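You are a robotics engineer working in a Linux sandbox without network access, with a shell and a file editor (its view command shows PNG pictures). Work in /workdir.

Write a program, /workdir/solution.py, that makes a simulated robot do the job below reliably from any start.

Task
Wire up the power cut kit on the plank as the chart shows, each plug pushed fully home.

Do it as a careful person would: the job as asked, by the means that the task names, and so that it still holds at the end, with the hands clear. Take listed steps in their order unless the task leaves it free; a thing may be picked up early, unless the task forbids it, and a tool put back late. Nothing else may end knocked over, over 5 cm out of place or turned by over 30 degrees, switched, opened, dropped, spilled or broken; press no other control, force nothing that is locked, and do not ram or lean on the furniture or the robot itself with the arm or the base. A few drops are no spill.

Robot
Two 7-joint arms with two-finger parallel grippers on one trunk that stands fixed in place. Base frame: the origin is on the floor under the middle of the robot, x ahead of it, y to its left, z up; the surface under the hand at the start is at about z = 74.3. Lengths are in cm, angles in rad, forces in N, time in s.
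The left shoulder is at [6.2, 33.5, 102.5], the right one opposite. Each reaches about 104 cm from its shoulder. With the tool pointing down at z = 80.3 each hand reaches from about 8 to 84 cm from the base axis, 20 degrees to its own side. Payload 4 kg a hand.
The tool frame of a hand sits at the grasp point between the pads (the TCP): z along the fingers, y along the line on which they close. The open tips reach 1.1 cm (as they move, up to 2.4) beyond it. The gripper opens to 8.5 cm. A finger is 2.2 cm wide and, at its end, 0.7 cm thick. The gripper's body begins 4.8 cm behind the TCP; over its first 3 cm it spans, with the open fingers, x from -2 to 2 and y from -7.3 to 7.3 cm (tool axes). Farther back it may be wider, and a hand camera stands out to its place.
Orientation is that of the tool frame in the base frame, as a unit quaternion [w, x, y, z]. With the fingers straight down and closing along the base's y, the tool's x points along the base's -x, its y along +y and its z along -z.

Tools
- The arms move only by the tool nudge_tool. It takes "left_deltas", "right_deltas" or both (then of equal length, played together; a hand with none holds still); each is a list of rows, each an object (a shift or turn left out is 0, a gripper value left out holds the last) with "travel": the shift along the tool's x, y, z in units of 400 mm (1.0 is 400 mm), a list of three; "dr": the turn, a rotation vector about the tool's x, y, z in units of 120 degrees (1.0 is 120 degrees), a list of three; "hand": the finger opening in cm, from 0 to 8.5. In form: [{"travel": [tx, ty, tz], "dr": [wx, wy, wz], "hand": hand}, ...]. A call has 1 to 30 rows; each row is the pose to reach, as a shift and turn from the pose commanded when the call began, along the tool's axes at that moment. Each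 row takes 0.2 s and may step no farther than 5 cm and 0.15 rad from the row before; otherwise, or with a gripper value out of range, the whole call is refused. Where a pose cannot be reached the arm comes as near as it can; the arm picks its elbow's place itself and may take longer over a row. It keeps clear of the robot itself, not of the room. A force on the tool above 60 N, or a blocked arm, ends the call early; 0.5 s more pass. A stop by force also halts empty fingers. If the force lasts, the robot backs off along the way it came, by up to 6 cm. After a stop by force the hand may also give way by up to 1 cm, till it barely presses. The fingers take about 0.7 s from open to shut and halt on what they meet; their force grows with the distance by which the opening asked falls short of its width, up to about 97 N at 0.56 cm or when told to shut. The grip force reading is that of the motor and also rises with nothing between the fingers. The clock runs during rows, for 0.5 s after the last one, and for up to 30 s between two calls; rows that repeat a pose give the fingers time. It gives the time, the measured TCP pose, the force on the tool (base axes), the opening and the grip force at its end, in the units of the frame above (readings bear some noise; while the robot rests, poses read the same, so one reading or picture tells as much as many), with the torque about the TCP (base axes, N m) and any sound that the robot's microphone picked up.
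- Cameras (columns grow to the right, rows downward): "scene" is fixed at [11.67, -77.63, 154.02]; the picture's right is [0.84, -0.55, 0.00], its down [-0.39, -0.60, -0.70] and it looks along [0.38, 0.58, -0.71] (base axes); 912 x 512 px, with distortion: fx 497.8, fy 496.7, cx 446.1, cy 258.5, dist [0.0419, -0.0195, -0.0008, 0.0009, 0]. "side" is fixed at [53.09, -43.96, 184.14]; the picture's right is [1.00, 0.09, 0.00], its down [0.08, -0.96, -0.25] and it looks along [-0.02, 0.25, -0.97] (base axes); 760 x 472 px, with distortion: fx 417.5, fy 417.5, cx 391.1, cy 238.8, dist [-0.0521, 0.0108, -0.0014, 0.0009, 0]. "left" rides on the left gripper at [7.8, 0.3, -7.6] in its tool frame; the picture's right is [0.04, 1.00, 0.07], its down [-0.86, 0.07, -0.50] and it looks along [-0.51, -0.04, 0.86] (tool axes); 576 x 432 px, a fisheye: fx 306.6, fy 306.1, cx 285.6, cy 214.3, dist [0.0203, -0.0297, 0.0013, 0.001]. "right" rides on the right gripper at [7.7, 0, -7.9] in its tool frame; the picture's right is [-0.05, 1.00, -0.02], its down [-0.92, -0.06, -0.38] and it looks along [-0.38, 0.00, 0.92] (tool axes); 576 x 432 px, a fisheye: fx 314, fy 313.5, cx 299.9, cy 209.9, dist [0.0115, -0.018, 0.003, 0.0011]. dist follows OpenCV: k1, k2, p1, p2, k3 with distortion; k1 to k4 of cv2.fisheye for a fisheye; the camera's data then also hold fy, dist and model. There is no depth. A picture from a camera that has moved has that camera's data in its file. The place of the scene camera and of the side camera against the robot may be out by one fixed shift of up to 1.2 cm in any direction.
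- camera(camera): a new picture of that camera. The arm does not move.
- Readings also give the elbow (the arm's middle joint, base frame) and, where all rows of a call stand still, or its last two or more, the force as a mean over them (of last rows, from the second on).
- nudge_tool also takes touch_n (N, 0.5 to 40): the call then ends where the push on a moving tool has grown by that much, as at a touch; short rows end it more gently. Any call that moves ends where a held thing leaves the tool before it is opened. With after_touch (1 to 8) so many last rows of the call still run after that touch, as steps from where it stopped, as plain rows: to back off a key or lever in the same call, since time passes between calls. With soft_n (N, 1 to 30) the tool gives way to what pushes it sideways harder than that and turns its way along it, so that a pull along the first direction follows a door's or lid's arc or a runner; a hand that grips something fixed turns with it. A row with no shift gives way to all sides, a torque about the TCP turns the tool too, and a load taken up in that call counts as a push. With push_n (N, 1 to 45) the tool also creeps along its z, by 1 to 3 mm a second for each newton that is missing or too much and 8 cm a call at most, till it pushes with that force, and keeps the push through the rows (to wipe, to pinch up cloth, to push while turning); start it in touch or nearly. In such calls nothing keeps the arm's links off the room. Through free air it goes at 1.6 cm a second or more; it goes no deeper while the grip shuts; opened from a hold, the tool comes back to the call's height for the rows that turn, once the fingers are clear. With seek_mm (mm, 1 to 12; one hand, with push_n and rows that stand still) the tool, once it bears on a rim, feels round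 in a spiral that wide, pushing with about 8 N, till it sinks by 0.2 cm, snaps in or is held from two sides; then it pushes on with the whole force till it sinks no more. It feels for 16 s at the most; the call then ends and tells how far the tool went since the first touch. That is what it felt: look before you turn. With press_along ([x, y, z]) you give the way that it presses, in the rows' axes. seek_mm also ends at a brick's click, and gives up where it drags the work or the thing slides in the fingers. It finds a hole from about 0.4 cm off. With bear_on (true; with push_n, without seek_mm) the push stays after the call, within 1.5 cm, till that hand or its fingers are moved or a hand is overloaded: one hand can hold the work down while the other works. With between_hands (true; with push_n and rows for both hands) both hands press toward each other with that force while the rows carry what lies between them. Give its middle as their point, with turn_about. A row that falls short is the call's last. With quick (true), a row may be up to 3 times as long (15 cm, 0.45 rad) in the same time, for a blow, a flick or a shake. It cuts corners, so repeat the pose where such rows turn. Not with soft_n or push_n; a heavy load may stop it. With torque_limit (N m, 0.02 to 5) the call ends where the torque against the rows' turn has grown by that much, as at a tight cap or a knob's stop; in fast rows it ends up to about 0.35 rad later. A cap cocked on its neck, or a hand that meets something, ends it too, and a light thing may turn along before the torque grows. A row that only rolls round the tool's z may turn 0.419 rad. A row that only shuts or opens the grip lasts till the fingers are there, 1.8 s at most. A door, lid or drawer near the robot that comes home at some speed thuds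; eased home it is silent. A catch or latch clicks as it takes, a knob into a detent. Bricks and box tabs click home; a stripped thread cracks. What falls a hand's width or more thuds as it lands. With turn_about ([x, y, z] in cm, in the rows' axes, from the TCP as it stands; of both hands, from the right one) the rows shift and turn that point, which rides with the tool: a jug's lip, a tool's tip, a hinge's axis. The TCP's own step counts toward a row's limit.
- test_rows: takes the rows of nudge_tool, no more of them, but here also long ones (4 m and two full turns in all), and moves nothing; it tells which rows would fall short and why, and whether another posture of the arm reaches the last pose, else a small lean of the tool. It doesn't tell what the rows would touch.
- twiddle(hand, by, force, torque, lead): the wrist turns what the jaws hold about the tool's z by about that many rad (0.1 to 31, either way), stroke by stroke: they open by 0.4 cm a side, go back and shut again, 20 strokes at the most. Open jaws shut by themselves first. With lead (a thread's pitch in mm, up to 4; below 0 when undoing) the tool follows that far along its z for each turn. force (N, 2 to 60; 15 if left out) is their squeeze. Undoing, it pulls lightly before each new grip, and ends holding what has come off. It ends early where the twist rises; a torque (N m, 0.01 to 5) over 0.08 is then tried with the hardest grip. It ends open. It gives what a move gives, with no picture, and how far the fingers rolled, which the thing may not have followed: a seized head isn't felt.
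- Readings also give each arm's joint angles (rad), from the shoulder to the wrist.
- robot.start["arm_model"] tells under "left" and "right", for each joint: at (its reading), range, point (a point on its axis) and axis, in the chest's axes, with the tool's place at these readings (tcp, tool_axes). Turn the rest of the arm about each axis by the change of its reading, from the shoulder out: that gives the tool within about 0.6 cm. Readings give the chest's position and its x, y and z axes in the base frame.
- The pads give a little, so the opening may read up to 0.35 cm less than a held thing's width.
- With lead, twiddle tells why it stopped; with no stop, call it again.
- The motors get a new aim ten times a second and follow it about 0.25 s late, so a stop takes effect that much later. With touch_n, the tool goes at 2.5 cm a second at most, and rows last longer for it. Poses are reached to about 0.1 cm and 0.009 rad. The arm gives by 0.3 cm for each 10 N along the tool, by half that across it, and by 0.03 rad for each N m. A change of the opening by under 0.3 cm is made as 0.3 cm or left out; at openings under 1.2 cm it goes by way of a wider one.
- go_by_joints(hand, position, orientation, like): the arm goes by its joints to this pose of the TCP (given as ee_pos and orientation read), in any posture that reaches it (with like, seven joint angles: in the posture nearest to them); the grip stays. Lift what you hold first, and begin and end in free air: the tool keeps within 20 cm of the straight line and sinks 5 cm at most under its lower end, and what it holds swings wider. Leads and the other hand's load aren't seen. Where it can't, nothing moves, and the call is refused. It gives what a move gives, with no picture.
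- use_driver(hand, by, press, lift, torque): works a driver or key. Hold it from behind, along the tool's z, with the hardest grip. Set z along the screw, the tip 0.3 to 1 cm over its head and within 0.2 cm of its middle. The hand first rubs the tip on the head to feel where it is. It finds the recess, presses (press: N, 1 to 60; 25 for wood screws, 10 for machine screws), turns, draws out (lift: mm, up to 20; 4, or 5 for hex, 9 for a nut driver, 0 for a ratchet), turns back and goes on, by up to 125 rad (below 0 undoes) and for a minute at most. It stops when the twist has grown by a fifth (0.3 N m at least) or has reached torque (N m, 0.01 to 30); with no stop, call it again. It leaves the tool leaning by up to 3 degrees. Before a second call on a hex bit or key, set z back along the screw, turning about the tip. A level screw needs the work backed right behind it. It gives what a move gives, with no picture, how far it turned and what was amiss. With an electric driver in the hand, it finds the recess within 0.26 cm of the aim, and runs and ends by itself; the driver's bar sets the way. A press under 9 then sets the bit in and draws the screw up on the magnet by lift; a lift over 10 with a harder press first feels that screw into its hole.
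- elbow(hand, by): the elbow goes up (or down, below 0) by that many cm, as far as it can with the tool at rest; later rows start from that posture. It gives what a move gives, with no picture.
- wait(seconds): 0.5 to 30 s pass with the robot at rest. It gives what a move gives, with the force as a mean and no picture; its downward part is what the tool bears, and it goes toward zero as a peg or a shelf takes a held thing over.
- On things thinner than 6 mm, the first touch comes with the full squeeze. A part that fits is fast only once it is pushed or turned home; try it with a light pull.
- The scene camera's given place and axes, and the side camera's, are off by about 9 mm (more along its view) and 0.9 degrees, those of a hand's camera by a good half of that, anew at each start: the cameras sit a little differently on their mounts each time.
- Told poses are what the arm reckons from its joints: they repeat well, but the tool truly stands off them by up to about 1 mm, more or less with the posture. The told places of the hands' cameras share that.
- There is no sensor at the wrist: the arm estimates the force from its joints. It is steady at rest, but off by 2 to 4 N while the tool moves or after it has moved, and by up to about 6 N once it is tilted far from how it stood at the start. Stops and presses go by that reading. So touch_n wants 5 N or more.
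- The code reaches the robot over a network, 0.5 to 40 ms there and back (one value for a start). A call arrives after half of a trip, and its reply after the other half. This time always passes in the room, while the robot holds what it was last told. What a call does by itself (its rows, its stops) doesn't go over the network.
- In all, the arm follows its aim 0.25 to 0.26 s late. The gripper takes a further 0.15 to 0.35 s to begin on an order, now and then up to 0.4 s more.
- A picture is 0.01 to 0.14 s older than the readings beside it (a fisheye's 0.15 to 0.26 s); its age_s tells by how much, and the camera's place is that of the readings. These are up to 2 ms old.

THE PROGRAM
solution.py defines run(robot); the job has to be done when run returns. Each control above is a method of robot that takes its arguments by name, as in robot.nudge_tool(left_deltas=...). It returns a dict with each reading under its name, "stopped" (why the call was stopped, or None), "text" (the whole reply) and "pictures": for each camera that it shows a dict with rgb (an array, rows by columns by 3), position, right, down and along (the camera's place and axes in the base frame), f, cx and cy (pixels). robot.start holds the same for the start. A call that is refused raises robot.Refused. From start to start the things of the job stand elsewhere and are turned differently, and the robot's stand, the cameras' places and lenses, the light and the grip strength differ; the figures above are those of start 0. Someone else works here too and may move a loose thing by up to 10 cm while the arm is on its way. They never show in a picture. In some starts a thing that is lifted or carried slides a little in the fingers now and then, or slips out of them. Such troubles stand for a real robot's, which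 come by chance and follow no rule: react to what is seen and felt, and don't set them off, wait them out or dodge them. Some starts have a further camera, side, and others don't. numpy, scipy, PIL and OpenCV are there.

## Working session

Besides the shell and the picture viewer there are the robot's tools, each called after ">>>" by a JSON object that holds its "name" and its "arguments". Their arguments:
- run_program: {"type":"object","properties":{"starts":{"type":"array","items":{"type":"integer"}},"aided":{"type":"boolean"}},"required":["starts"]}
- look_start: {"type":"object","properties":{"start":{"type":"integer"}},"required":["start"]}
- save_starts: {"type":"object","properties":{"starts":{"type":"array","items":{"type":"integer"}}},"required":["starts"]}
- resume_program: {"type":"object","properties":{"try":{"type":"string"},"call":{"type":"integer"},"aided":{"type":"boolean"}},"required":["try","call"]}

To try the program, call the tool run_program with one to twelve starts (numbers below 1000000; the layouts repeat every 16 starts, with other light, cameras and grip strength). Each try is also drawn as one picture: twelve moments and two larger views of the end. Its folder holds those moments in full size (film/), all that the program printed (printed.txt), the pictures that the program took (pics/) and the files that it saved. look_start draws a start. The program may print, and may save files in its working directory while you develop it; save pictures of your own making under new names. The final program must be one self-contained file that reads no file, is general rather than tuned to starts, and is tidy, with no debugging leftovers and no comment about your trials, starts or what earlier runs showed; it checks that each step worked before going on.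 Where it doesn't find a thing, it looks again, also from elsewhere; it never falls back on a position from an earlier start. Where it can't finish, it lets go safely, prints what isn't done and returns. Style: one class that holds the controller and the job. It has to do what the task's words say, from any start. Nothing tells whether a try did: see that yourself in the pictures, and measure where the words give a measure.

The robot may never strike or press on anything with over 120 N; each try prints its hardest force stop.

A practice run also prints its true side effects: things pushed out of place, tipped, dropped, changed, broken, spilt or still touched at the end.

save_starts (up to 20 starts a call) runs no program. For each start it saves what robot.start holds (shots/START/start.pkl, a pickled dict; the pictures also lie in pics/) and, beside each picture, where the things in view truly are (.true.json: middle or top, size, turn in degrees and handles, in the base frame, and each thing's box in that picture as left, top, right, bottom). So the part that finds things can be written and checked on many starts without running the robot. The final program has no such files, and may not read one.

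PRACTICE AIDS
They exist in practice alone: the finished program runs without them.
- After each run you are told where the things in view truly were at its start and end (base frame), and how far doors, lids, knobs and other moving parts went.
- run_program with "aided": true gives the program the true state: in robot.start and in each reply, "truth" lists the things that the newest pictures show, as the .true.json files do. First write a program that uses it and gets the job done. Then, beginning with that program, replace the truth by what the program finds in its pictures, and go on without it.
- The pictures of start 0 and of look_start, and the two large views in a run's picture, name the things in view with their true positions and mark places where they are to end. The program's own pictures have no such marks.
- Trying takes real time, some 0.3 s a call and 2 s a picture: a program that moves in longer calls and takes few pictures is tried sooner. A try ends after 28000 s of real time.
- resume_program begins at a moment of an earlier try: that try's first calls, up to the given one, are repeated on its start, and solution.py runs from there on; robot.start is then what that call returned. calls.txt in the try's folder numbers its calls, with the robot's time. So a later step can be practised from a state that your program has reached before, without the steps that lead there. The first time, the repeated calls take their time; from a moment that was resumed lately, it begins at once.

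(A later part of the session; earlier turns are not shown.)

>>> {"name": "run_program", "arguments": {"starts": [0,19,6,27,14,29,8,31], "aided": true}}

```text
start 0: the program ran to its end; ended at 1368 s after 770 calls; force stops 0; side effects: none; picture: runs/014_start0/film.png
truly, at the start (base frame, cm): red lead middle [59.0, 4.6, 74.6]; red plug middle [58.2, -6.4, 74.9], turned -161.0 degrees; red plug middle [60.3, -8.2, 74.9], turned -178.0 degrees; black lead middle [53.1, 20.3, 74.6]; black plug middle [43.0, 12.8, 74.8], turned 119.0 degrees; black plug middle [54.5, 12.3, 74.8], turned 163.0 degrees; yellow lead middle [43.9, -7.4, 74.6]; yellow plug middle [47.3, 3.5, 74.8], turned -25.0 degrees; yellow plug middle [47.4, -0.3, 74.8], turned -13.0 degrees; green lead middle [52.8, -50.4, 74.6]; green plug middle [42.1, -54.4, 74.9], turned 125.0 degrees; green plug middle [46.1, -60.6, 74.9], turned 123.0 degrees; blue lead middle [43.9, -18.3, 74.6]; blue plug middle [48.3, -6.3, 74.9], turned -31.0 degrees; blue plug middle [53.9, -10.2, 74.9], turned -73.0 degrees
truly, at the end (base frame, cm): red lead middle [58.3, 11.8, 76.6]; red plug middle [65.3, -3.6, 79.0], turned -99.0 degrees; red plug middle [69.6, 24.5, 79.0], turned -98.0 degrees; black lead middle [58.2, 3.1, 76.7]; black plug middle [64.6, -8.0, 79.0], turned -102.0 degrees; black plug middle [67.5, 11.2, 79.0], turned -99.0 degrees; yellow lead middle [54.2, -21.2, 76.5]; yellow plug middle [63.8, -12.6, 79.0], turned -94.0 degrees; yellow plug middle [61.0, -31.8, 79.0], turned -100.0 degrees; green lead middle [54.2, -28.9, 76.7]; green plug middle [59.4, -42.2, 79.0], turned 81.0 degrees; green plug middle [63.2, -17.0, 79.1], turned -98.0 degrees; blue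 lead middle [51.2, -35.0, 76.2]; blue plug middle [62.6, -21.4, 79.0], turned -98.0 degrees; blue plug middle [57.9, -52.0, 79.0], turned -100.0 degrees
 bluel:18,27,36,ok LAMP2:shift(edge), LAMP2:shift(edge), LAMP2:18,27,ok phone:shift(edge), PHONE:18,27,ok phone:shift(kit), phone:18,27,ok LAMP1:18,27,ok green:18,27,ok solar:shift(edge), PANEL:18,27,ok solar:18,27,36,ok RADIO:18,27,ok radio:shift(edge),take0.8/0.0, radio:18,27,ok 1361

start 19: the program ran to its end; ended at 1574 s after 890 calls; force stops 0; side effects: none; picture: runs/014_start19/film.png
truly, at the start (base frame, cm): red lead middle [62.3, 30.0, 75.0]; red plug middle [58.8, 18.8, 75.4], turned 166.0 degrees; red plug middle [69.7, 18.1, 75.4], turned -154.0 degrees; black lead middle [56.1, 10.3, 75.0]; black plug middle [56.1, -0.7, 75.3], turned -157.0 degrees; black plug middle [64.2, 3.6, 75.3], turned -164.0 degrees; yellow lead middle [48.9, -13.7, 75.2]; yellow plug middle [40.8, -9.1, 75.3], turned 33.0 degrees; yellow plug middle [44.8, -3.1, 75.3], turned 32.0 degrees; green lead middle [49.7, -23.0, 75.2]; green plug middle [50.1, -29.8, 75.4], turned 165.0 degrees; green plug middle [42.9, -35.0, 75.4], turned 167.0 degrees; blue lead middle [63.1, -19.9, 75.0]; blue plug middle [61.8, -6.5, 75.4], turned -4.0 degrees; blue plug middle [63.1, -8.0, 75.4], turned 2.0 degrees
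truly, at the end (base frame, cm): red lead middle [63.2, 17.4, 77.4]; red plug middle [69.4, 3.7, 79.4], turned -98.0 degrees; red plug middle [73.3, 32.1, 79.4], turned -98.0 degrees; black lead middle [62.7, 11.6, 77.4]; black plug middle [68.9, -0.7, 79.4], turned -98.0 degrees; black plug middle [71.4, 18.7, 79.4], turned -97.0 degrees; yellow lead middle [59.0, -13.6, 77.2]; yellow plug middle [68.3, -5.1, 79.5], turned -95.0 degrees; yellow plug middle [65.8, -24.4, 79.4], turned -98.0 degrees; green lead middle [57.7, -20.9, 76.7]; green plug middle [64.3, -34.8, 79.4], turned -98.0 degrees; green plug middle [67.8, -9.5, 79.4], turned -97.0 degrees; blue lead middle [59.4, -29.1, 78.4]; blue plug middle [67.1, -13.9, 79.4], turned -96.0 degrees; blue plug middle [62.9, -44.7, 79.4], turned -97.0 degrees
 bluel:shift(edge), bluel:shift(edge), green:18,27,ok LAMP1:18,27,ok bluel:shift(edge), bluel:shift(edge), phone:18,27,ok PHONE:shift(edge),[thud] PHONE:18,27,36,ok LAMP2:shift(edge), bluel:shift(edge), solar:shift(edge), LAMP2:18,27,ok bluel:18,27,ok radio:18,18,27,36,ok RADIO:18,27,ok solar:take0.6/1.2,carryX(: the force on the too), PANEL:18,27,ok solar:18,27,ok 1524

start 6: the program ran to its end; ended at 1311 s after 741 calls; force stops 0; side effects: none; picture: runs/014_start6/film.png
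truly, at the start (base frame, cm): red lead middle [50.9, 41.0, 75.1]; red plug middle [56.7, 27.6, 75.4], turned -149.0 degrees; red plug middle [61.8, 37.7, 75.4], turned -146.0 degrees; black lead middle [47.5, 38.7, 75.1]; black plug middle [44.7, 28.8, 75.2], turned -170.0 degrees; black plug middle [53.7, 29.3, 75.6], turned -145.0 degrees; yellow lead middle [48.1, 12.5, 75.0]; yellow plug middle [53.8, 19.9, 75.2], turned -8.0 degrees; yellow plug middle [58.2, 14.6, 75.2], turned -74.0 degrees; green lead middle [54.8, -21.1, 75.1]; green plug middle [57.6, -32.6, 75.4], turned -171.0 degrees; green plug middle [56.0, -31.9, 75.4], turned -176.0 degrees; blue lead middle [63.7, -15.1, 75.0]; blue plug middle [54.0, -5.7, 75.4], turned 24.0 degrees; blue plug middle [64.8, -2.1, 75.4], turned 62.0 degrees
truly, at the end (base frame, cm): red lead middle [58.7, 31.6, 76.6]; red plug middle [68.1, 17.7, 79.5], turned -90.0 degrees; red plug middle [67.6, 46.0, 79.5], turned -88.0 degrees; black lead middle [60.1, 24.0, 77.3]; black plug middle [68.1, 13.1, 79.5], turned -90.0 degrees; black plug middle [67.8, 32.6, 79.5], turned 91.0 degrees; yellow lead middle [60.3, -1.3, 77.0]; yellow plug middle [68.2, 8.5, 79.5], turned -88.0 degrees; yellow plug middle [68.6, -11.0, 79.5], turned -88.0 degrees; green lead middle [62.5, -8.2, 78.4]; green plug middle [68.7, -21.4, 79.5], turned -90.0 degrees; green plug middle [68.3, 4.0, 79.4], turned -89.0 degrees; blue lead middle [64.0, -14.8, 79.4]; blue plug middle [68.4, -0.6, 79.5], turned -88.0 degrees; blue plug middle [68.9, -31.4, 79.5], turned -90.0 degrees
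 bluel:shift(edge), phone:18,ok PHONE:18,ok solar:18,ok PANEL:18,ok RADIO:18,ok radio:shift(edge),take0.3/1.7, radio:18,ok LAMP2:18,ok bluel:shift(edge), bluel:18,ok green:shift(edge), green:shift(crowd), green:shift(edge), green:18,ok LAMP1:18,ok 1257

start 27: the program ran to its end; ended at 1421 s after 814 calls; force stops 0; side effects: none; picture: runs/014_start27/film.png
truly, at the start (base frame, cm): red lead middle [56.5, 30.7, 75.2]; red plug middle [59.4, 17.7, 75.5], turned -171.0 degrees; red plug middle [61.3, 21.4, 75.5], turned 180.0 degrees; black lead middle [47.1, 23.7, 75.2]; black plug middle [41.0, 14.0, 75.4], turned 179.0 degrees; black plug middle [55.3, 14.7, 75.4], turned -154.0 degrees; yellow lead middle [47.3, -3.9, 75.2]; yellow plug middle [54.0, 4.2, 75.4], turned -52.0 degrees; yellow plug middle [54.2, 1.8, 75.4], turned -31.0 degrees; green lead middle [47.9, -34.6, 75.5]; green plug middle [37.5, -38.0, 75.6], turned 142.0 degrees; green plug middle [42.7, -45.6, 75.5], turned 129.0 degrees; blue lead middle [52.0, -25.5, 75.3]; blue plug middle [58.2, -13.5, 75.5], turned -24.0 degrees; blue plug middle [56.0, -14.7, 75.5], turned -29.0 degrees
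truly, at the end (base frame, cm): red lead middle [60.6, 20.9, 77.8]; red plug middle [66.5, 6.6, 79.6], turned -98.0 degrees; red plug middle [70.1, 35.0, 79.5], turned -96.0 degrees; black lead middle [59.2, 13.3, 77.2]; black plug middle [66.0, 2.2, 79.5], turned -98.0 degrees; black plug middle [68.3, 21.6, 79.5], turned -97.0 degrees; yellow lead middle [56.1, -10.8, 77.6]; yellow plug middle [65.5, -2.2, 79.5], turned -96.0 degrees; yellow plug middle [63.1, -21.5, 79.5], turned -97.0 degrees; green lead middle [60.3, -19.7, 78.0]; green plug middle [61.8, -31.9, 79.5], turned -98.0 degrees; green plug middle [65.0, -6.6, 79.5], turned -95.0 degrees; blue lead middle [58.1, -24.2, 78.2]; blue plug middle [64.5, -10.9, 79.5], turned -97.0 degrees; blue plug middle [60.5, -41.8, 79.4], turned -98.0 degrees
 bluel:shift(edge), solar:18,27,ok PANEL:18,27,36,ok LAMP2:shift(edge), bluel:shift(edge), green:18,27,ok LAMP1:18,27,ok LAMP2:18,27,ok bluel:18,27,ok phone:shift(edge), PHONE:18,27,ok phone:18,ok RADIO:18,27,ok radio:shift(-), radio:shift(edge),take0.2/0.4,carryX(: the force on the too), radio:shift(edge),take0.2/0.3,carryX(: the force on the too), radio:shift(edge), radio:18,27,ok 1419

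start 14: the program ran to its end; ended at 1885 s after 1073 calls; force stops 0; side effects: none; picture: runs/014_start14/film.png
truly, at the start (base frame, cm): red lead middle [55.9, 35.4, 75.0]; red plug middle [54.5, 22.5, 75.3], turned -168.0 degrees; red plug middle [64.3, 25.2, 75.3], turned -162.0 degrees; black lead middle [59.7, 21.7, 75.0]; black plug middle [57.3, 11.7, 75.2], turned 179.0 degrees; black plug middle [61.7, 11.7, 75.2], turned 179.0 degrees; yellow lead middle [40.3, -2.6, 75.1]; yellow plug middle [45.1, 2.5, 75.2], turned -2.0 degrees; yellow plug middle [43.2, 7.6, 75.2], turned -7.0 degrees; green lead middle [55.5, -19.4, 75.1]; green plug middle [47.0, -27.6, 75.3], turned 129.0 degrees; green plug middle [47.1, -25.4, 75.3], turned 148.0 degrees; blue lead middle [63.8, -18.9, 75.0]; blue plug middle [62.3, -7.9, 75.3], turned 20.0 degrees; blue plug middle [64.6, -5.1, 75.3], turned 11.0 degrees
truly, at the end (base frame, cm): red lead middle [52.3, 21.7, 76.2]; red plug middle [66.5, 16.6, 79.5], turned -89.0 degrees; red plug middle [57.3, 34.1, 75.6], turned -100.0 degrees; black lead middle [59.9, 22.3, 77.3]; black plug middle [66.6, 12.0, 79.5], turned -88.0 degrees; black plug middle [66.0, 31.5, 79.5], turned -88.0 degrees; yellow lead middle [61.4, -2.9, 78.0]; yellow plug middle [67.4, -12.0, 79.5], turned -88.0 degrees; yellow plug middle [66.8, 7.5, 79.5], turned -88.0 degrees; green lead middle [62.6, -9.8, 78.6]; green plug middle [66.9, 2.9, 79.5], turned -88.0 degrees; green plug middle [67.7, -22.5, 79.5], turned -89.0 degrees; blue lead middle [58.2, -17.5, 76.8]; blue plug middle [67.1, -1.6, 79.5], turned -88.0 degrees; blue plug middle [68.0, -32.5, 79.5], turned 91.0 degrees
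Not done: the red lead is not plugged into solar panel.
 solar:shift(edge), bluel:shift(edge), LAMP2:shift(edge), LAMP2:18,ok bluel:18,ok phone:18,ok PHONE:shift(edge), PHONE:18,ok PANEL:18,ok solar:18,18,27,36,FAIL,carryX(): the force on the to), solar: solar: solar: solar: solar: solar: solar: solar: radio:shift(edge), RADIO:18,ok radio:18,ok solar: LAMP1:shift(crowd), green:18,ok LAMP1:shift(edge), LAMP1:18,ok 1716

start 29: the program ran to its end; ended at 1142 s after 631 calls; force stops 0; side effects: none; picture: runs/014_start29/film.png
truly, at the start (base frame, cm): red lead middle [58.8, 14.5, 74.9]; red plug middle [57.2, 1.7, 75.2], turned 152.0 degrees; red plug middle [60.9, 4.5, 75.2], turned -153.0 degrees; black lead middle [64.5, 33.1, 74.8]; black plug middle [54.4, 32.5, 75.1], turned 76.0 degrees; black plug middle [57.1, 29.3, 75.1], turned 72.0 degrees; yellow lead middle [50.1, -11.7, 74.8]; yellow plug middle [43.9, -4.1, 75.1], turned 16.0 degrees; yellow plug middle [51.7, -0.5, 75.1], turned 1.0 degrees; green lead middle [56.7, -39.5, 75.3]; green plug middle [48.7, -44.5, 75.2], turned 144.0 degrees; green plug middle [53.0, -52.9, 75.2], turned 156.0 degrees; blue lead middle [61.3, -30.4, 77.5]; blue plug middle [55.8, -21.4, 75.2], turned 26.0 degrees; blue plug middle [57.4, -17.7, 75.2], turned 34.0 degrees
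truly, at the end (base frame, cm): red lead middle [66.9, 21.0, 77.1]; red plug middle [75.2, 34.5, 79.1], turned -98.0 degrees; red plug middle [69.8, 6.2, 79.1], turned -102.0 degrees; black lead middle [68.5, 13.5, 77.2]; black plug middle [69.0, 2.0, 79.1], turned -101.0 degrees; black plug middle [72.6, 21.3, 79.1], turned 78.0 degrees; yellow lead middle [60.5, -11.4, 77.8]; yellow plug middle [68.2, -2.3, 79.2], turned -100.0 degrees; yellow plug middle [64.6, -21.5, 79.1], turned -101.0 degrees; green lead middle [56.5, -18.5, 76.9]; green plug middle [62.5, -31.7, 79.1], turned -102.0 degrees; green plug middle [67.4, -6.5, 79.1], turned -100.0 degrees; blue lead middle [59.5, -26.2, 76.1]; blue plug middle [66.6, -10.8, 79.1], turned -100.0 degrees; blue plug middle [60.6, -41.6, 79.1], turned 2.0 degrees
 bluel:shift(edge), LAMP2:18,ok bluel:18,ok LAMP1:shift(edge), green:18,ok LAMP1:18,ok PHONE:18,ok phone:18,ok PANEL:18,ok solar:18,ok radio:shift(edge), RADIO:18,ok radio:18,ok 1102

start 8: the program ran to its end; ended at 1333 s after 759 calls; force stops 0; side effects: none; picture: runs/014_start8/film.png
truly, at the start (base frame, cm): red lead middle [63.5, 25.0, 75.3]; red plug middle [58.0, 18.3, 75.4], turned 177.0 degrees; red plug middle [57.9, 13.1, 75.5], turned -165.0 degrees; black lead middle [46.1, 39.3, 75.0]; black plug middle [42.8, 28.4, 75.2], turned 174.0 degrees; black plug middle [55.5, 33.3, 75.2], turned -121.0 degrees; yellow lead middle [54.9, -4.3, 75.2]; yellow plug middle [51.0, 5.0, 75.2], turned 11.0 degrees; yellow plug middle [55.4, 5.7, 75.2], turned 7.0 degrees; green lead middle [42.6, -17.0, 74.8]; green plug middle [51.3, -24.6, 75.4], turned -119.0 degrees; green plug middle [53.7, -20.4, 75.4], turned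 -110.0 degrees; blue lead middle [60.2, -11.0, 75.2]; blue plug middle [60.7, 1.6, 75.4], turned -10.0 degrees; blue plug middle [64.9, 1.2, 75.4], turned -12.0 degrees
truly, at the end (base frame, cm): red lead middle [64.5, 34.4, 77.5]; red plug middle [70.2, 49.0, 79.3], turned 91.0 degrees; red plug middle [70.5, 20.1, 79.3], turned -90.0 degrees; black lead middle [62.2, 25.6, 77.3]; black plug middle [70.5, 15.8, 79.4], turned -90.0 degrees; black plug middle [70.3, 35.4, 79.3], turned -89.0 degrees; yellow lead middle [62.5, 1.6, 77.1]; yellow plug middle [70.6, 11.5, 79.3], turned -89.0 degrees; yellow plug middle [70.8, -8.0, 79.3], turned -90.0 degrees; green lead middle [62.9, -5.7, 78.3]; green plug middle [70.6, 7.1, 79.3], turned -89.0 degrees; green plug middle [70.8, -18.5, 79.3], turned -91.0 degrees; blue lead middle [63.0, -14.5, 76.8]; blue plug middle [70.7, 2.8, 79.3], turned -88.0 degrees; blue plug middle [70.9, -28.5, 79.3], turned -89.0 degrees
 bluel:18,ok LAMP2:18,27,ok solar:18,18,18,18,FAIL, RADIO:shift(edge),take0.7/0.0, RADIO:shift(edge), radio:18,27,ok RADIO:18,ok solar: phone:18,27,ok PHONE:18,27,ok green:18,27,ok LAMP1:18,27,ok PANEL:18,ok solar:shift(edge), solar:18,ok 1401

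start 31: the program ran to its end; ended at 1175 s after 659 calls; force stops 0; side effects: none; picture: runs/014_start31/film.png
truly, at the start (base frame, cm): red lead middle [54.9, 32.9, 74.0]; red plug middle [50.9, 19.6, 74.3], turned 161.0 degrees; red plug middle [58.6, 22.5, 74.3], turned 164.0 degrees; black lead middle [58.6, 24.2, 73.9]; black plug middle [58.5, 14.0, 74.1], turned -168.0 degrees; black plug middle [62.8, 14.9, 74.1], turned -168.0 degrees; yellow lead middle [53.6, 1.3, 73.9]; yellow plug middle [45.1, 4.1, 74.1], turned 55.0 degrees; yellow plug middle [44.4, 7.1, 74.1], turned 66.0 degrees; green lead middle [41.8, -23.9, 73.9]; green plug middle [45.1, -36.6, 74.3], turned -158.0 degrees; green plug middle [50.8, -29.8, 74.3], turned -165.0 degrees; blue lead middle [59.4, -13.1, 74.2]; blue plug middle [63.2, 1.2, 74.3], turned 18.0 degrees; blue plug middle [62.5, -7.3, 74.3], turned 29.0 degrees
truly, at the end (base frame, cm): red lead middle [59.3, 32.9, 75.9]; red plug middle [67.8, 18.3, 78.3], turned -93.0 degrees; red plug middle [69.3, 46.7, 78.3], turned -92.0 degrees; black lead middle [59.7, 23.9, 76.3]; black plug middle [67.5, 13.8, 78.4], turned -94.0 degrees; black plug middle [68.6, 33.3, 78.4], turned -93.0 degrees; yellow lead middle [61.0, -0.7, 77.0]; yellow plug middle [67.3, 9.3, 78.3], turned -92.0 degrees; yellow plug middle [66.3, -10.2, 78.3], turned -94.0 degrees; green lead middle [57.5, -7.7, 76.0]; green plug middle [65.7, -20.7, 78.3], turned -93.0 degrees; green plug middle [67.1, 4.8, 78.3], turned -93.0 degrees; blue lead middle [59.1, -14.7, 76.2]; blue plug middle [65.2, -30.7, 78.4], turned -93.0 degrees; blue plug middle [66.8, 0.2, 78.3], turned -92.0 degrees
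 solar:18,ok PANEL:18,ok radio:shift(edge), RADIO:18,ok radio:18,ok LAMP2:shift(edge), bluel:shift(edge), bluel:18,ok LAMP2:18,ok PHONE:shift(edge), phone:18,ok PHONE:18,ok LAMP1:18,ok green:18,ok 1090
```

```bash
cd /workdir && wc -l src/*.py && cat src/00_head.py src/10_geom.py src/20_arms.py
```

```text
   93 src/00_head.py
   75 src/10_geom.py
  166 src/20_arms.py
   45 src/30_cam.py
   50 src/40_kit.py
  111 src/45_sock.py
  203 src/50_leads.py
  146 src/60_plan.py
  208 src/70_work.py
   81 src/collect.py
   35 src/collect1.py
   77 src/collect2.py
   64 src/devrun.py
   27 src/exp_head.py
 1381 total
"""Wires up the power cut kit: five leads, each from the battery unit to its device.

Lengths are in cm, angles in rad, forces in N.

Kit frame: its origin lies on the table under the battery unit's middle socket, x points into
the sockets, y runs to the left along the plank, z is up.
Hand pose: [x, y, z, heading, lean, roll] in the base frame. At zero angles the fingers point
down with the camera on the +x side; lean swings the fingers toward the heading, roll turns
the hand about the heading.
Plug pose: [x, y, z, heading, pitch, roll] of the middle of the plug's body, tip toward the heading.
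"""
from itertools import product

import cv2
import numpy as np
from scipy.optimize import least_squares
from scipy.spatial.transform import Rotation

HANDS = ("left", "right")
UP = np.array([0.0, 0.0, 1.0])
DEG = np.pi / 180

# The chart: each lead's two sockets, the left one first.
CHART = {"red": ("solar panel", "PANEL"), "black": ("radio", "RADIO"),
         "yellow": ("PHONES", "phone dock"), "green": ("LAMP 1", "green lamp"),
         "blue": ("LAMP 2", "blue lamp")}
LEAD_OF = {name: lead for lead, names in CHART.items() for name in names}

# The leads: hue, its spread and the colour's strength; half the length, width and height of a plug's body.
LEAD_TINTS = {"red": (0, 25, 0.45), "yellow": (52, 22, 0.6), "green": (135, 45, 0.25), "blue": (222, 35, 0.45)}
FLAT_LEADS = ("black", "yellow")
FLAT_BODY, ROUND_BODY = (1.2, 0.83, 0.49), (1.25, 0.6, 0.6)
TIP_LENGTH = 2.22  # from the middle of the body
CABLE = 0.4
LEAD_REACH = 29.0  # from a socket, with slack to spare

# The kit's build: each socket's place along the plank, and boxes (front, right, back, left, top) round its parts.
SOCKETS = {"solar panel": 37.5, "radio": 24.0, "PANEL": 9.0, "RADIO": 4.5, "PHONES": 0.0,
           "LAMP 1": -4.5, "LAMP 2": -9.0, "phone dock": -19.6, "green lamp": -30.2, "blue lamp": -40.3}
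SOCKET_HEIGHT = 4.75
KIT_BOXES = np.array([(-1.3, -48, 12, 46, 1.7), (0, 33.5, 7, 41.5, 7.5), (1.5, 30, 13, 45, 12), (4, 30, 13, 45, 16),
                      (8, 30, 13, 45, 20), (0, 16, 6, 26.5, 11.8), (3, 15, 5, 18.5, 24), (0, -12.2, 11, 12.2, 11.4),
                      (4, -8, 8, 8, 14), (0, -23.5, 9, -15.5, 10.7), (0, -33.8, 7, -27, 9), (1.2, -33, 6, -27.6, 16),
                      (0, -44.3, 7, -37.4, 9), (1.2, -43.5, 6, -38, 16), (21, -65, 40, 65, 60)])
TABLE_GUESS = 74.3
PLANK_FRONT, TABLE_FRONT, TABLE_SIDE = -1.8, -30.0, 62.5

# The hand: balls (x, y, z, radius in the tool frame) round its body, wrist and camera.
HAND_BALLS = np.array([(0, -4.1, -6.3, 2.3), (0, 4.1, -6.3, 2.3), (0, 0, -6.5, 3), (0, 0, -10.5, 4.4),
                       (0, 0, -15, 4.7), (0, 0, -20, 4.7), (0, 0, -25, 5), (0, 0, -31, 6),
                       (7.8, 0, -7.7, 2.5), (5, 0, -10, 2.5), (5, -2.5, -18, 3), (5, 2.5, -18, 3)])
FINGER_WIDTH, FINGER_THICKNESS, FINGER_REACH = 2.2, 0.7, 2.4
WIDE_OPEN, EMPTY = 8.5, 0.02
WRIST_LENGTH = 31.0
WRIST_REACH = (27.0, 72.0)
SIGHT_LINE = 12 * DEG  # off the fingers' direction, where the camera sees past them

# The grasp for plugging in: the hand's lean, and the TCP's place from the middle of the plug's body.
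LEAN = 30 * DEG
GRASP_OFFSET = np.array([-1.3, 0, 2.1])
NOSE_UP = 3 * DEG  # makes up for the wrist's give under the push
HOVER, CARRY_HEIGHT, STANDOFF = 4.0, 9.0, 1.3

CELL = 0.15  # of the top views
OUTLINE = 60  # points on a plug's outline
PLUG_MATCH = 0.9  # the least match of a plug on a top view
CROWDED = 0.5  # the least colour that counts as something in the fingers' way
ROUNDS = 60


class KitWirer:
    """The controller of both arms and the job."""

    def __init__(self, robot):
        self.robot = robot
        self.now = robot.start
        self.sounds = []
        self.plugged = set()
        self.setbacks = {lead: [] for lead in CHART}
        self.kit_origin = None
        self.kit_views = []
        self.table = TABLE_GUESS
        self.shoulder, self.aim, self.mount, self.mount_error = {}, {}, {}, {}
        for hand in HANDS:
            model = robot.start["arm_model"][hand]
            self.shoulder[hand] = np.add(model["point"][1], robot.start["chest position"])
            wrist_roll = model["at"][6] * model["axis"][6][2]
            self.aim[hand] = self.measured(hand, near=wrist_roll)
            place, axes = self.aim[hand][:3], self.tool_axes(self.aim[hand])
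            picture = robot.start["pictures"][hand]
            self.mount[hand] = axes.T @ (picture["position"] - place)
            self.mount_error[hand] = np.zeros(6)

    # ------------------------------------------------------------------ geometry

    @staticmethod
    def wrap(angle, near=0.0):
        return (angle - near + np.pi) % (2 * np.pi) - np.pi + near

    @staticmethod
    def grid(*axes):
        return np.stack(np.meshgrid(*axes, indexing="ij"), -1).reshape(-1, len(axes)).astype(float)

    @staticmethod
    def turn(heading, pitch=0.0, roll=0.0):
        """Axes (as columns: ahead, left, up) of something with these angles."""
        (a, b, c), (sa, sb, sc) = np.cos([heading, pitch, roll]), np.sin([heading, pitch, roll])
        return (np.array([[a, -sa, 0], [sa, a, 0], [0, 0, 1]]) @ np.array([[1, 0, 0], [0, c, -sc], [0, sc, c]])
                @ np.array([[b, 0, -sb], [0, 1, 0], [sb, 0, b]]))

    def tool_axes(self, pose):
        return self.turn(*pose[3:]) * [1, -1, -1]

    def to_base(self, points):
        return self.kit_origin + np.asarray(points, float) @ self.turn(self.kit_heading).T

    def to_kit(self, points):
        return (np.asarray(points, float) - self.kit_origin) @ self.turn(self.kit_heading)

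    def shifted(self, pose, way):
        """The pose, shifted along the kit's axes."""
        return pose + np.r_[self.turn(self.kit_heading) @ way, 0, 0, 0]

    def at_height(self, pose, height):
        return np.r_[pose[:2], self.table + height, pose[3:]]

    @staticmethod
    def apart(first, second):
        """The level distance between places or poses."""
        return np.linalg.norm(first[..., :2] - second[..., :2], axis=-1)

    @staticmethod
    def between(poses, step):
        """Small steps through the poses, after the first one."""
        steps = []
        for start, end in zip(poses, poses[1:]):
            way = end - start
            swing = np.hypot(abs(way[3]) + 0.6 * abs(way[4]), np.hypot(way[4], way[5]))
            count = int(np.ceil(max(np.linalg.norm(way[:3]) / step, swing / 0.14, 1)))
            steps += [start + way * (k + 1) / count for k in range(count)]
        return steps

    def clearance(self, pose, opening):
        """How far the hand stays from the kit and the plugs in it."""
        if self.kit_origin is None:
            return np.inf
        fingers = [(0, side * (opening / 2 + out), z, radius)
                   for side in (-1, 1) for out, z, radius in ((0, 1.5, 1.1), (0.5, -1, 1.5), (1.4, -3.5, 2))]
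        balls = np.r_[HAND_BALLS, fingers]
        boxes = np.array([*KIT_BOXES, *((-4.5, SOCKETS[name] - 0.7, 0, SOCKETS[name] + 0.7, 5.3) for name in self.plugged)])
        places = self.to_kit(pose[:3] + balls[:, :3] @ self.tool_axes(pose).T)[:, None]
        nearest = np.clip(places, np.pad(boxes[:, :2], ((0, 0), (0, 1))), boxes[:, 2:])
        return (np.linalg.norm(places - nearest, axis=2) - balls[:, 3:]).min()

    def free_way(self, poses, opening):
        return all(self.clearance(pose, opening) > 0.2 for pose in self.between(poses, 2))

    def fingertips(self, pose, opening, width=0.0):
        """Points that the ends of the fingers sweep as they shut from the opening to the width."""
        aside = np.linspace(width / 2, opening / 2 + FINGER_THICKNESS, 8)
        points = self.grid(np.linspace(-0.5, 0.5, 11) * FINGER_WIDTH, np.r_[-aside, aside], [FINGER_REACH])
        return pose[:3] + points @ self.tool_axes(pose).T

    def off_table(self, pose, opening, gap=0.09):
        """The pose, raised as far as the fingertips need to keep the gap to the table."""
        lowest = self.fingertips(pose, opening)[:, 2].min()
        return self.shifted(pose, UP * max(self.table + gap - lowest, 0))

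    # ---------------------------------------------------------------------- arms

    def call(self, control, **arguments):
        self.now = getattr(self.robot, control)(**arguments)
        if self.now.get("heard"):
            self.sounds.append(str(self.now["heard"]))
        return self.now

    def measured(self, hand, near=None):
        w, x, y, z = self.now[hand + "_orientation"]
        axes = Rotation.from_quat([x, y, z, w]).as_matrix() * [1, -1, -1]
        heading = self.wrap(np.arctan2(-axes[0, 1], axes[1, 1]), self.aim[hand][3] if near is None else near)
        return np.r_[self.now[hand + "_ee_pos"], heading, np.arctan2(axes[2, 0], axes[2, 2]), np.arcsin(axes[2, 1])]

    def force(self, hand):
        return np.array(self.now[hand + "_force"], float)

    def opening(self, hand):
        return self.now[hand + "_opening"]

    def bearing(self, hand, place):
        way = place[:2] - self.shoulder[hand][:2]
        return np.arctan2(way[1], way[0])

    def rows(self, hand, poses):
        """The poses as rows of nudge_tool."""
        start, axes = self.aim[hand][:3], self.tool_axes(self.aim[hand])
        return [{"travel": (axes.T @ (pose[:3] - start) / 40).tolist(),
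                 "dr": (Rotation.from_matrix(axes.T @ self.tool_axes(pose)).as_rotvec() / (120 * DEG)).tolist()}
                for pose in poses]

    def move(self, hand, *targets, step=4.0, opening=None, **options):
        """Goes through the poses on straight lines. Tells whether it got there without a stop."""
        poses = self.between([self.aim[hand], *targets], step)
        for first in range(0, len(poses), 30):
            part = poses[first:first + 30]
            rows = self.rows(hand, part)
            if opening is not None:
                rows = [dict(row, hand=float(opening)) for row in rows]
            stopped = self.call("nudge_tool", **{hand + "_deltas": rows}, **options)["stopped"]
            self.aim[hand] = part[-1]
            miss = self.measured(hand) - part[-1]
            if stopped or np.linalg.norm(miss[:3]) > 0.6 + 0.07 * np.linalg.norm(self.force(hand)) or np.linalg.norm(miss[3:]) > 0.08:
                self.aim[hand] = self.measured(hand, near=part[len(part) // 2][3])
                return False
        return True

    def settle(self, hand):
        """Lets the free hand come to rest, and keeps its aim in step with where it is."""
        self.call("wait", seconds=0.7)
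        miss = self.measured(hand) - self.aim[hand]
        self.aim[hand] = self.aim[hand] + miss * np.where(np.abs(miss) > [0.12] * 3 + [0.01] * 3, 0.9, 0.3)

    def grip(self, hand, opening):
        self.call("nudge_tool", **{hand + "_deltas": [{"hand": float(opening)}]})
        return self.opening(hand)

    def chain(self, hand, joints):
        """The tool's place and axes at these joint angles, and how each joint moves it."""
        model = self.robot.start["arm_model"][hand]
        axes, shift, points, ways = np.eye(3), np.array(self.now["chest position"], float), [], []
        for point, axis, angle in zip(np.array(model["point"]), np.array(model["axis"]), joints - model["at"]):
            points.append(axes @ point + shift)
            ways.append(axes @ axis)
            turn = cv2.Rodrigues(axis * angle)[0]
            shift, axes = shift + axes @ (point - turn @ point), axes @ turn
        place = axes @ model["tcp"] + shift
        rates = np.hstack([np.cross(ways, place - points) / 30, ways]).T
        return place, axes @ np.transpose(model["tool_axes"]), rates

    def posture(self, hand, pose):
        """Joint angles with the elbow up that reach the pose with room to spare, or None."""
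        model, axes = self.robot.start["arm_model"][hand], self.tool_axes(pose)
        wrist = pose[:3] - WRIST_LENGTH * axes[:, 2]
        if not WRIST_REACH[0] < np.linalg.norm(wrist - self.shoulder[hand]) < WRIST_REACH[1]:
            return None
        bearing = self.bearing(hand, wrist)
        joints = np.array([model["axis"][0][2] * bearing, 0.7, 0, 1.5, 0, 0.9,
                           model["axis"][6][2] * (pose[3] - bearing)])
        for count in range(24):
            place, turned, rates = self.chain(hand, joints)
            miss = np.r_[(pose[:3] - place) / 30, cv2.Rodrigues(axes @ turned.T)[0].ravel()]
            pull = -joints * [0, 0, 0.5, 0, 0.15, 0, 0] * (count < 18)
            change = pull + rates.T @ np.linalg.solve(rates @ rates.T + 1e-3 * np.eye(6), miss - rates @ pull)
            joints = joints + change / max(1.0, np.abs(change).max() / 0.4)
        low, high = np.transpose(model["range"])
        spare = min((joints - low).min(), (high - joints).min())
        return joints if np.linalg.norm(miss) < 0.01 and spare > 0.08 else None

    def unwound(self, hand, pose):
        """The pose with its heading in the turn that the wrist can make."""
        pose = np.array(pose, float)
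        pose[3] = self.wrap(pose[3], self.bearing(hand, pose[:3] - WRIST_LENGTH * self.tool_axes(pose)[:, 2]))
        return pose

    def straighten(self, hand, pose):
        """Takes the empty hand to the pose by its joints, into the posture with the elbow up."""
        joints = self.posture(hand, pose)
        if joints is None:
            return False
        x, y, z, w = Rotation.from_matrix(self.tool_axes(pose)).as_quat()
        try:
            self.call("go_by_joints", hand=hand, position=pose[:3].tolist(), orientation=[w, x, y, z], like=joints.tolist())
        except self.robot.Refused:
            return False
        self.aim[hand] = self.unwound(hand, self.measured(hand)) if self.now["stopped"] else pose.copy()
        return not self.now["stopped"]

    def contorted(self, hand):
        joints = self.posture(hand, self.aim[hand])
        return joints is None or np.abs(joints - self.now[hand + "_joint angles"]).max() > 1.0

    def reachable(self, hand, pose, opening):
        return self.clearance(pose, opening) > 0.3 and self.posture(hand, pose) is not None

    def nearest_hands(self, place):
        return sorted(HANDS, key=lambda hand: self.apart(self.shoulder[hand], place))

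    def rest_pose(self, hand):
        x, y = self.shoulder[hand][:2]
        return np.array([x + 30, y + 14 * np.sign(y), self.table + 34, 0, 0, 0])

    def park(self, hand):
        pose = self.rest_pose(hand)
        if np.abs(self.aim[hand] - pose).max() < 2 and abs(self.aim[hand][3]) < 0.1:
            return
        self.move(hand, *self.over_the_top(hand, pose), step=4.8)
        if self.contorted(hand):
            self.straighten(hand, pose)

    def over_the_top(self, hand, pose):
        """A way for the empty hand to the pose, above the leads and clear of the kit."""
        for height in (11, 16, 22, 28):
            way = [self.at_height(end, max(height, end[2] - self.table)) for end in (self.aim[hand], pose)]
            if self.free_way(way, WIDE_OPEN):
                break
        return way + [pose]

    def travel(self, hand, pose, opening):
        """Takes the empty hand to the pose, with the other hand out of its way."""
        self.park(HANDS[hand == "left"])
        for last_try in (False, True):
            rise, *way = self.over_the_top(hand, pose)
            if rise[2] > self.aim[hand][2] + 1:
                self.move(hand, rise)
            if self.move(hand, *way, step=4.8, opening=opening) and (last_try or not self.contorted(hand)):
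                return True
            self.park(hand)
        return False

    def looking_at(self, hand, place, target, heading):
        """The hand pose that shows the target to its camera at the place; all in the kit frame."""
        way = np.subtract(target, place) @ self.turn(heading)
        lean = np.arcsin(way[0] / np.linalg.norm(way)) + SIGHT_LINE
        pose = np.r_[self.to_base(place), self.kit_heading + heading, lean, np.arctan2(way[1], -way[2])]
        pose[:3] -= self.tool_axes(pose) @ self.mount[hand]
        return self.unwound(hand, pose)

    def look_from(self, hand, place, target, *headings):
        """A list with the picture taken from there at the first heading that serves; empty if none does."""
        for heading in headings:
            pose = self.looking_at(hand, place, target, heading)
            if self.reachable(hand, pose, WIDE_OPEN) and self.travel(hand, pose, WIDE_OPEN):
                return [self.look(hand)]
        return []
```

```bash
cd /workdir && cat src/60_plan.py
```

```text
    # ------------------------------------------------------------------ planning

    def survey(self):
        """Maps the leads on the table anew."""
        self.views = []
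        for hand in sorted(HANDS, key=lambda hand: -self.apart(self.aim[hand], self.rest_pose(hand))):
            for along in np.array([12, 36]) * (1 if hand == "left" else -1):
                self.views += self.look_from(hand, (-12, along, 36), (-14, along, 0), 0, 0.8, -0.8)
        self.charts = self.map_leads(self.views)

    def tried(self, lead, pose, radius):
        """How often the lead has been taken near there without getting plugged in."""
        return sum(self.apart(pose, place) < radius for place in self.setbacks[lead])

    def loose_ends(self, lead):
        """The ends of the lead that are still to be plugged in: (match, pose, name of its socket)."""
        names = [name for name in CHART[lead] if name not in self.plugged]
        taken = [self.socket[name] for name in CHART[lead] if name in self.plugged]
        ends = []
        for match, pose in self.find_plugs(self.charts[lead], lead) if names else ():
            if match < PLUG_MATCH:
                over_the_edge = self.to_kit(pose[:3] + 3 * self.turn(pose[3])[:, 0])[0] < TABLE_FRONT
                match = min(match + 0.3 * over_the_edge, PLUG_MATCH - 0.01) - 0.3 * self.tried(lead, pose, 3)
                match -= sum(self.apart(pose, place) < 8 for place in taken)
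            ends.append((match, pose))
        ends = sorted(ends, key=lambda end: -end[0])[:len(names)]
        # The end from which the cable bends to the left belongs in the left socket, or the lead would loop.
        ends.sort(key=lambda end: end[1][3] - self.trace(self.charts[lead], end[1])[:30][-1][3])
        return [(*end, name) for end, name in zip(ends, names)]

    def crowding(self, views, pose, opening, width):
        """How surely the fingers would meet a lead on their way down and in to a thing of that width.

        The black lead is left to touch, because contact shadows look just like it."""
        blur = 0.035 * min((np.linalg.norm(view["place"] - pose[:3]) for view in views), default=0)
        points = self.fingertips(pose, opening + 0.2, width + blur) + np.outer([0.15, 0.6], UP)[:, None]
        return np.sort(self.occupied(views, points, LEAD_TINTS).ravel())[-6:].mean()

    def carry_way(self, start, goal):
        """A way for a held lead: up, to a lane before the kit, along it while turning, and down."""
        ends = [self.at_height(pose, CARRY_HEIGHT) for pose in (start, goal)]
        for lane in min(self.to_kit(goal[:3])[0], -10) - np.array([0, 4, 8]):
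            way = [ends[0], *(self.shifted(end, [lane - self.to_kit(end[:3])[0], 0, 0]) for end in ends), ends[1]]
            if self.free_way(way[1:3], 3):
                break
        return way + [goal]

    def at_socket(self, name, tip, place=(-STANDOFF, 0, 0)):
        """The hand pose that brings the held plug's tip (in the tool frame) to this place from the socket's mouth."""
        pose = np.r_[self.socket[name], self.kit_heading, LEAN + NOSE_UP, 0]
        pose[:3] -= self.tool_axes(pose) @ tip
        return self.shifted(pose, place)

    def plug_grasp(self, hand, plug, opening):
        """The hand pose that takes the plug for plugging it in."""
        pose = np.r_[plug[:3] + self.turn(*plug[3:5]) @ GRASP_OFFSET, plug[3], LEAN + plug[4], 0]
        return self.unwound(hand, self.off_table(pose, opening))

    def tip_in_hand(self, pose, plug):
        return (plug[:3] + TIP_LENGTH * self.turn(*plug[3:5])[:, 0] - pose[:3]) @ self.tool_axes(pose) * [1, 0, 1]

    def plan_plugging(self, views, plug, name):
        """The hand and the opening with which the plug can be taken as it lies and plugged in, or None."""
        width = 2 * self.body(LEAD_OF[name])[1]
        for hand in self.nearest_hands(self.socket[name]):
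            grasp = self.plug_grasp(hand, plug, width)
            way = [grasp, *self.carry_way(grasp, self.at_socket(name, self.tip_in_hand(grasp, plug)))]
            if self.clearance(grasp, width + 1) > 0.3 and all(self.posture(hand, pose) is not None for pose in way):
                for opening in (width + 1.0, width + 0.5):
                    if self.crowding(views, grasp, opening, width) < CROWDED:
                        return hand, opening
        return None

    def free_spot(self, name, thing, length):
        """The pose in which to lay down the plug, or the cable this length behind it, so that the plug lies free."""
        lead = LEAD_OF[name]
        heading = self.wrap(thing[3] - self.kit_heading, 0.7 if name == CHART[lead][0] else -0.7)
        swing = np.clip(heading, -1.2, 1.2) - heading
        spots = self.to_base(self.grid(np.arange(-22, -10), np.arange(-45, 46), [thing[2] - self.table]))
        plugs = spots + length * self.turn(thing[3] + swing)[:, 0]
        bare = np.max([self.charts[other] - 0.3 * (other == "black") for other in CHART], 0) < 0.3
        room = self.on_map(CELL * cv2.distanceTransform(bare.astype(np.uint8), cv2.DIST_L2, 5), plugs[None])[0]
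        backward = np.maximum((thing[:3] - spots) @ self.turn(thing[3])[:, 0], 0)
        merit = (np.minimum(room, 4.5) - 0.1 * self.apart(spots, thing) - 0.15 * backward
                 - 0.04 * self.apart(plugs, self.socket[name]) - 0.02 * (self.to_kit(plugs)[:, 0] + 15) ** 2)
        for other in self.plugged.intersection(CHART[lead]):
            merit -= np.maximum(self.apart(spots, self.socket[other]) + length - LEAD_REACH, 0)
        return np.r_[spots[merit.argmax()], thing[3] + swing, 0, 0]

    def holds(self, views, plug, lead, whole):
        """Where a lead's end can be pinched, the best first: (pose, length to the plug, opening, gap to the table).

        That is the plug's body if it was seen whole, alone or with what lies beside it, and its cable."""
        holds = []
        if whole:
            width = 2 * self.body(lead)[1 if abs(plug[5]) < 45 * DEG else 2]
            holds += [(0, plug, 0, width, 0.1), (1, plug, 0, width, 0.5)]
            holds += [(5, plug + np.r_[aside * self.turn(plug[3])[:, 1], 0, 0, 0], 0, width + 2, 0.1) for aside in (-0.9, 0.9)]
        for length, pose in enumerate(self.trace(self.charts[lead], plug)[1:16], 3):
            near = self.grid([0], np.linspace(-0.5, 0.5, 9), np.arange(0, 2.5, 0.2)) @ self.turn(pose[3]).T
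            if self.occupied(views, pose[:3] + near[None], [lead]).max() > 0.25:
                holds.append((0.5 * length, pose, length, 0.7, -0.05))

        def cost(hold):
            least, thing, _, width, gap = hold
            upright = np.r_[thing[:2], self.table + gap + FINGER_REACH, thing[3], 0, 0]
            return least + 10 * self.crowding(views, upright, width + 0.9, width) + 3 * self.tried(lead, thing, 0.8)

        return [(thing, length, width + 0.9, gap) for _, thing, length, width, gap in sorted(holds, key=cost)]

    def plan_shift(self, views, plug, name, whole):
        """How to move an awkward end of a lead: the hand, the grasp, the opening and where to let go; or None."""
        for thing, length, opening, gap in self.holds(views, plug, LEAD_OF[name], whole):
            spot = self.free_spot(name, thing, length)
            swing = spot[3] - thing[3]
            slants = np.array([0, 9] if length else [0, 9, 18, 27]) * DEG
            for slant, hand, back in product(slants, self.nearest_hands(thing), (0, np.pi)):
                heading = thing[3] + back - self.kit_heading
                grasp = np.r_[thing[:2], self.table, thing[3] + back, slant * np.cos(heading), -slant * np.sin(heading)]
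                grasp[:3] -= (FINGER_REACH - 0.2) * self.tool_axes(grasp)[:, 2]
                grasp = self.unwound(hand, self.off_table(grasp, opening, min(gap, 0) if slant else gap))
                goal = np.r_[spot[:3] + self.turn(swing) @ (grasp - thing)[:3] + 0.3 * UP, grasp[3] + swing, grasp[4:]]
                if self.reachable(hand, grasp, opening) and self.reachable(hand, goal, opening):
                    self.setbacks[LEAD_OF[name]].append(thing)
                    return hand, grasp, opening, goal
        return None

    def next_end(self):
        """The loose end that is best dealt with next: (match, pose, name of its socket), or None."""
        ends = [end for lead in CHART for end in self.loose_ends(lead)]

        def cost(end):
            match, pose, name = end
            lead, out = LEAD_OF[name], -self.to_kit(pose[:3])[0]
            left, right = (SOCKETS[other] for other in CHART[lead])
            others = [self.to_kit(place[:3]) for _, place, other in ends if LEAD_OF[other] != lead]
            would_bury = sum(np.clip((x + 22) / 10, 0, 1.5) for x, y, _ in others if right - 3 < y < left + 3)
            awkward = match < PLUG_MATCH or self.plan_plugging(self.views, pose, name) is None
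            at_risk = not 9 < out < 23
            begun = any(other in self.plugged for other in CHART[lead])
            hidden = any(self.sightings[other] == 0 for other in CHART[lead])
            return (2 * would_bury + awkward + 0.03 * out - 1.5 * at_risk - 8 * begun + 4 * hidden
                    + 0.8 * self.tried(lead, pose, 1.5) + max(len(self.setbacks[lead]) - 4, 0))

        return min(ends, key=cost, default=None)
```

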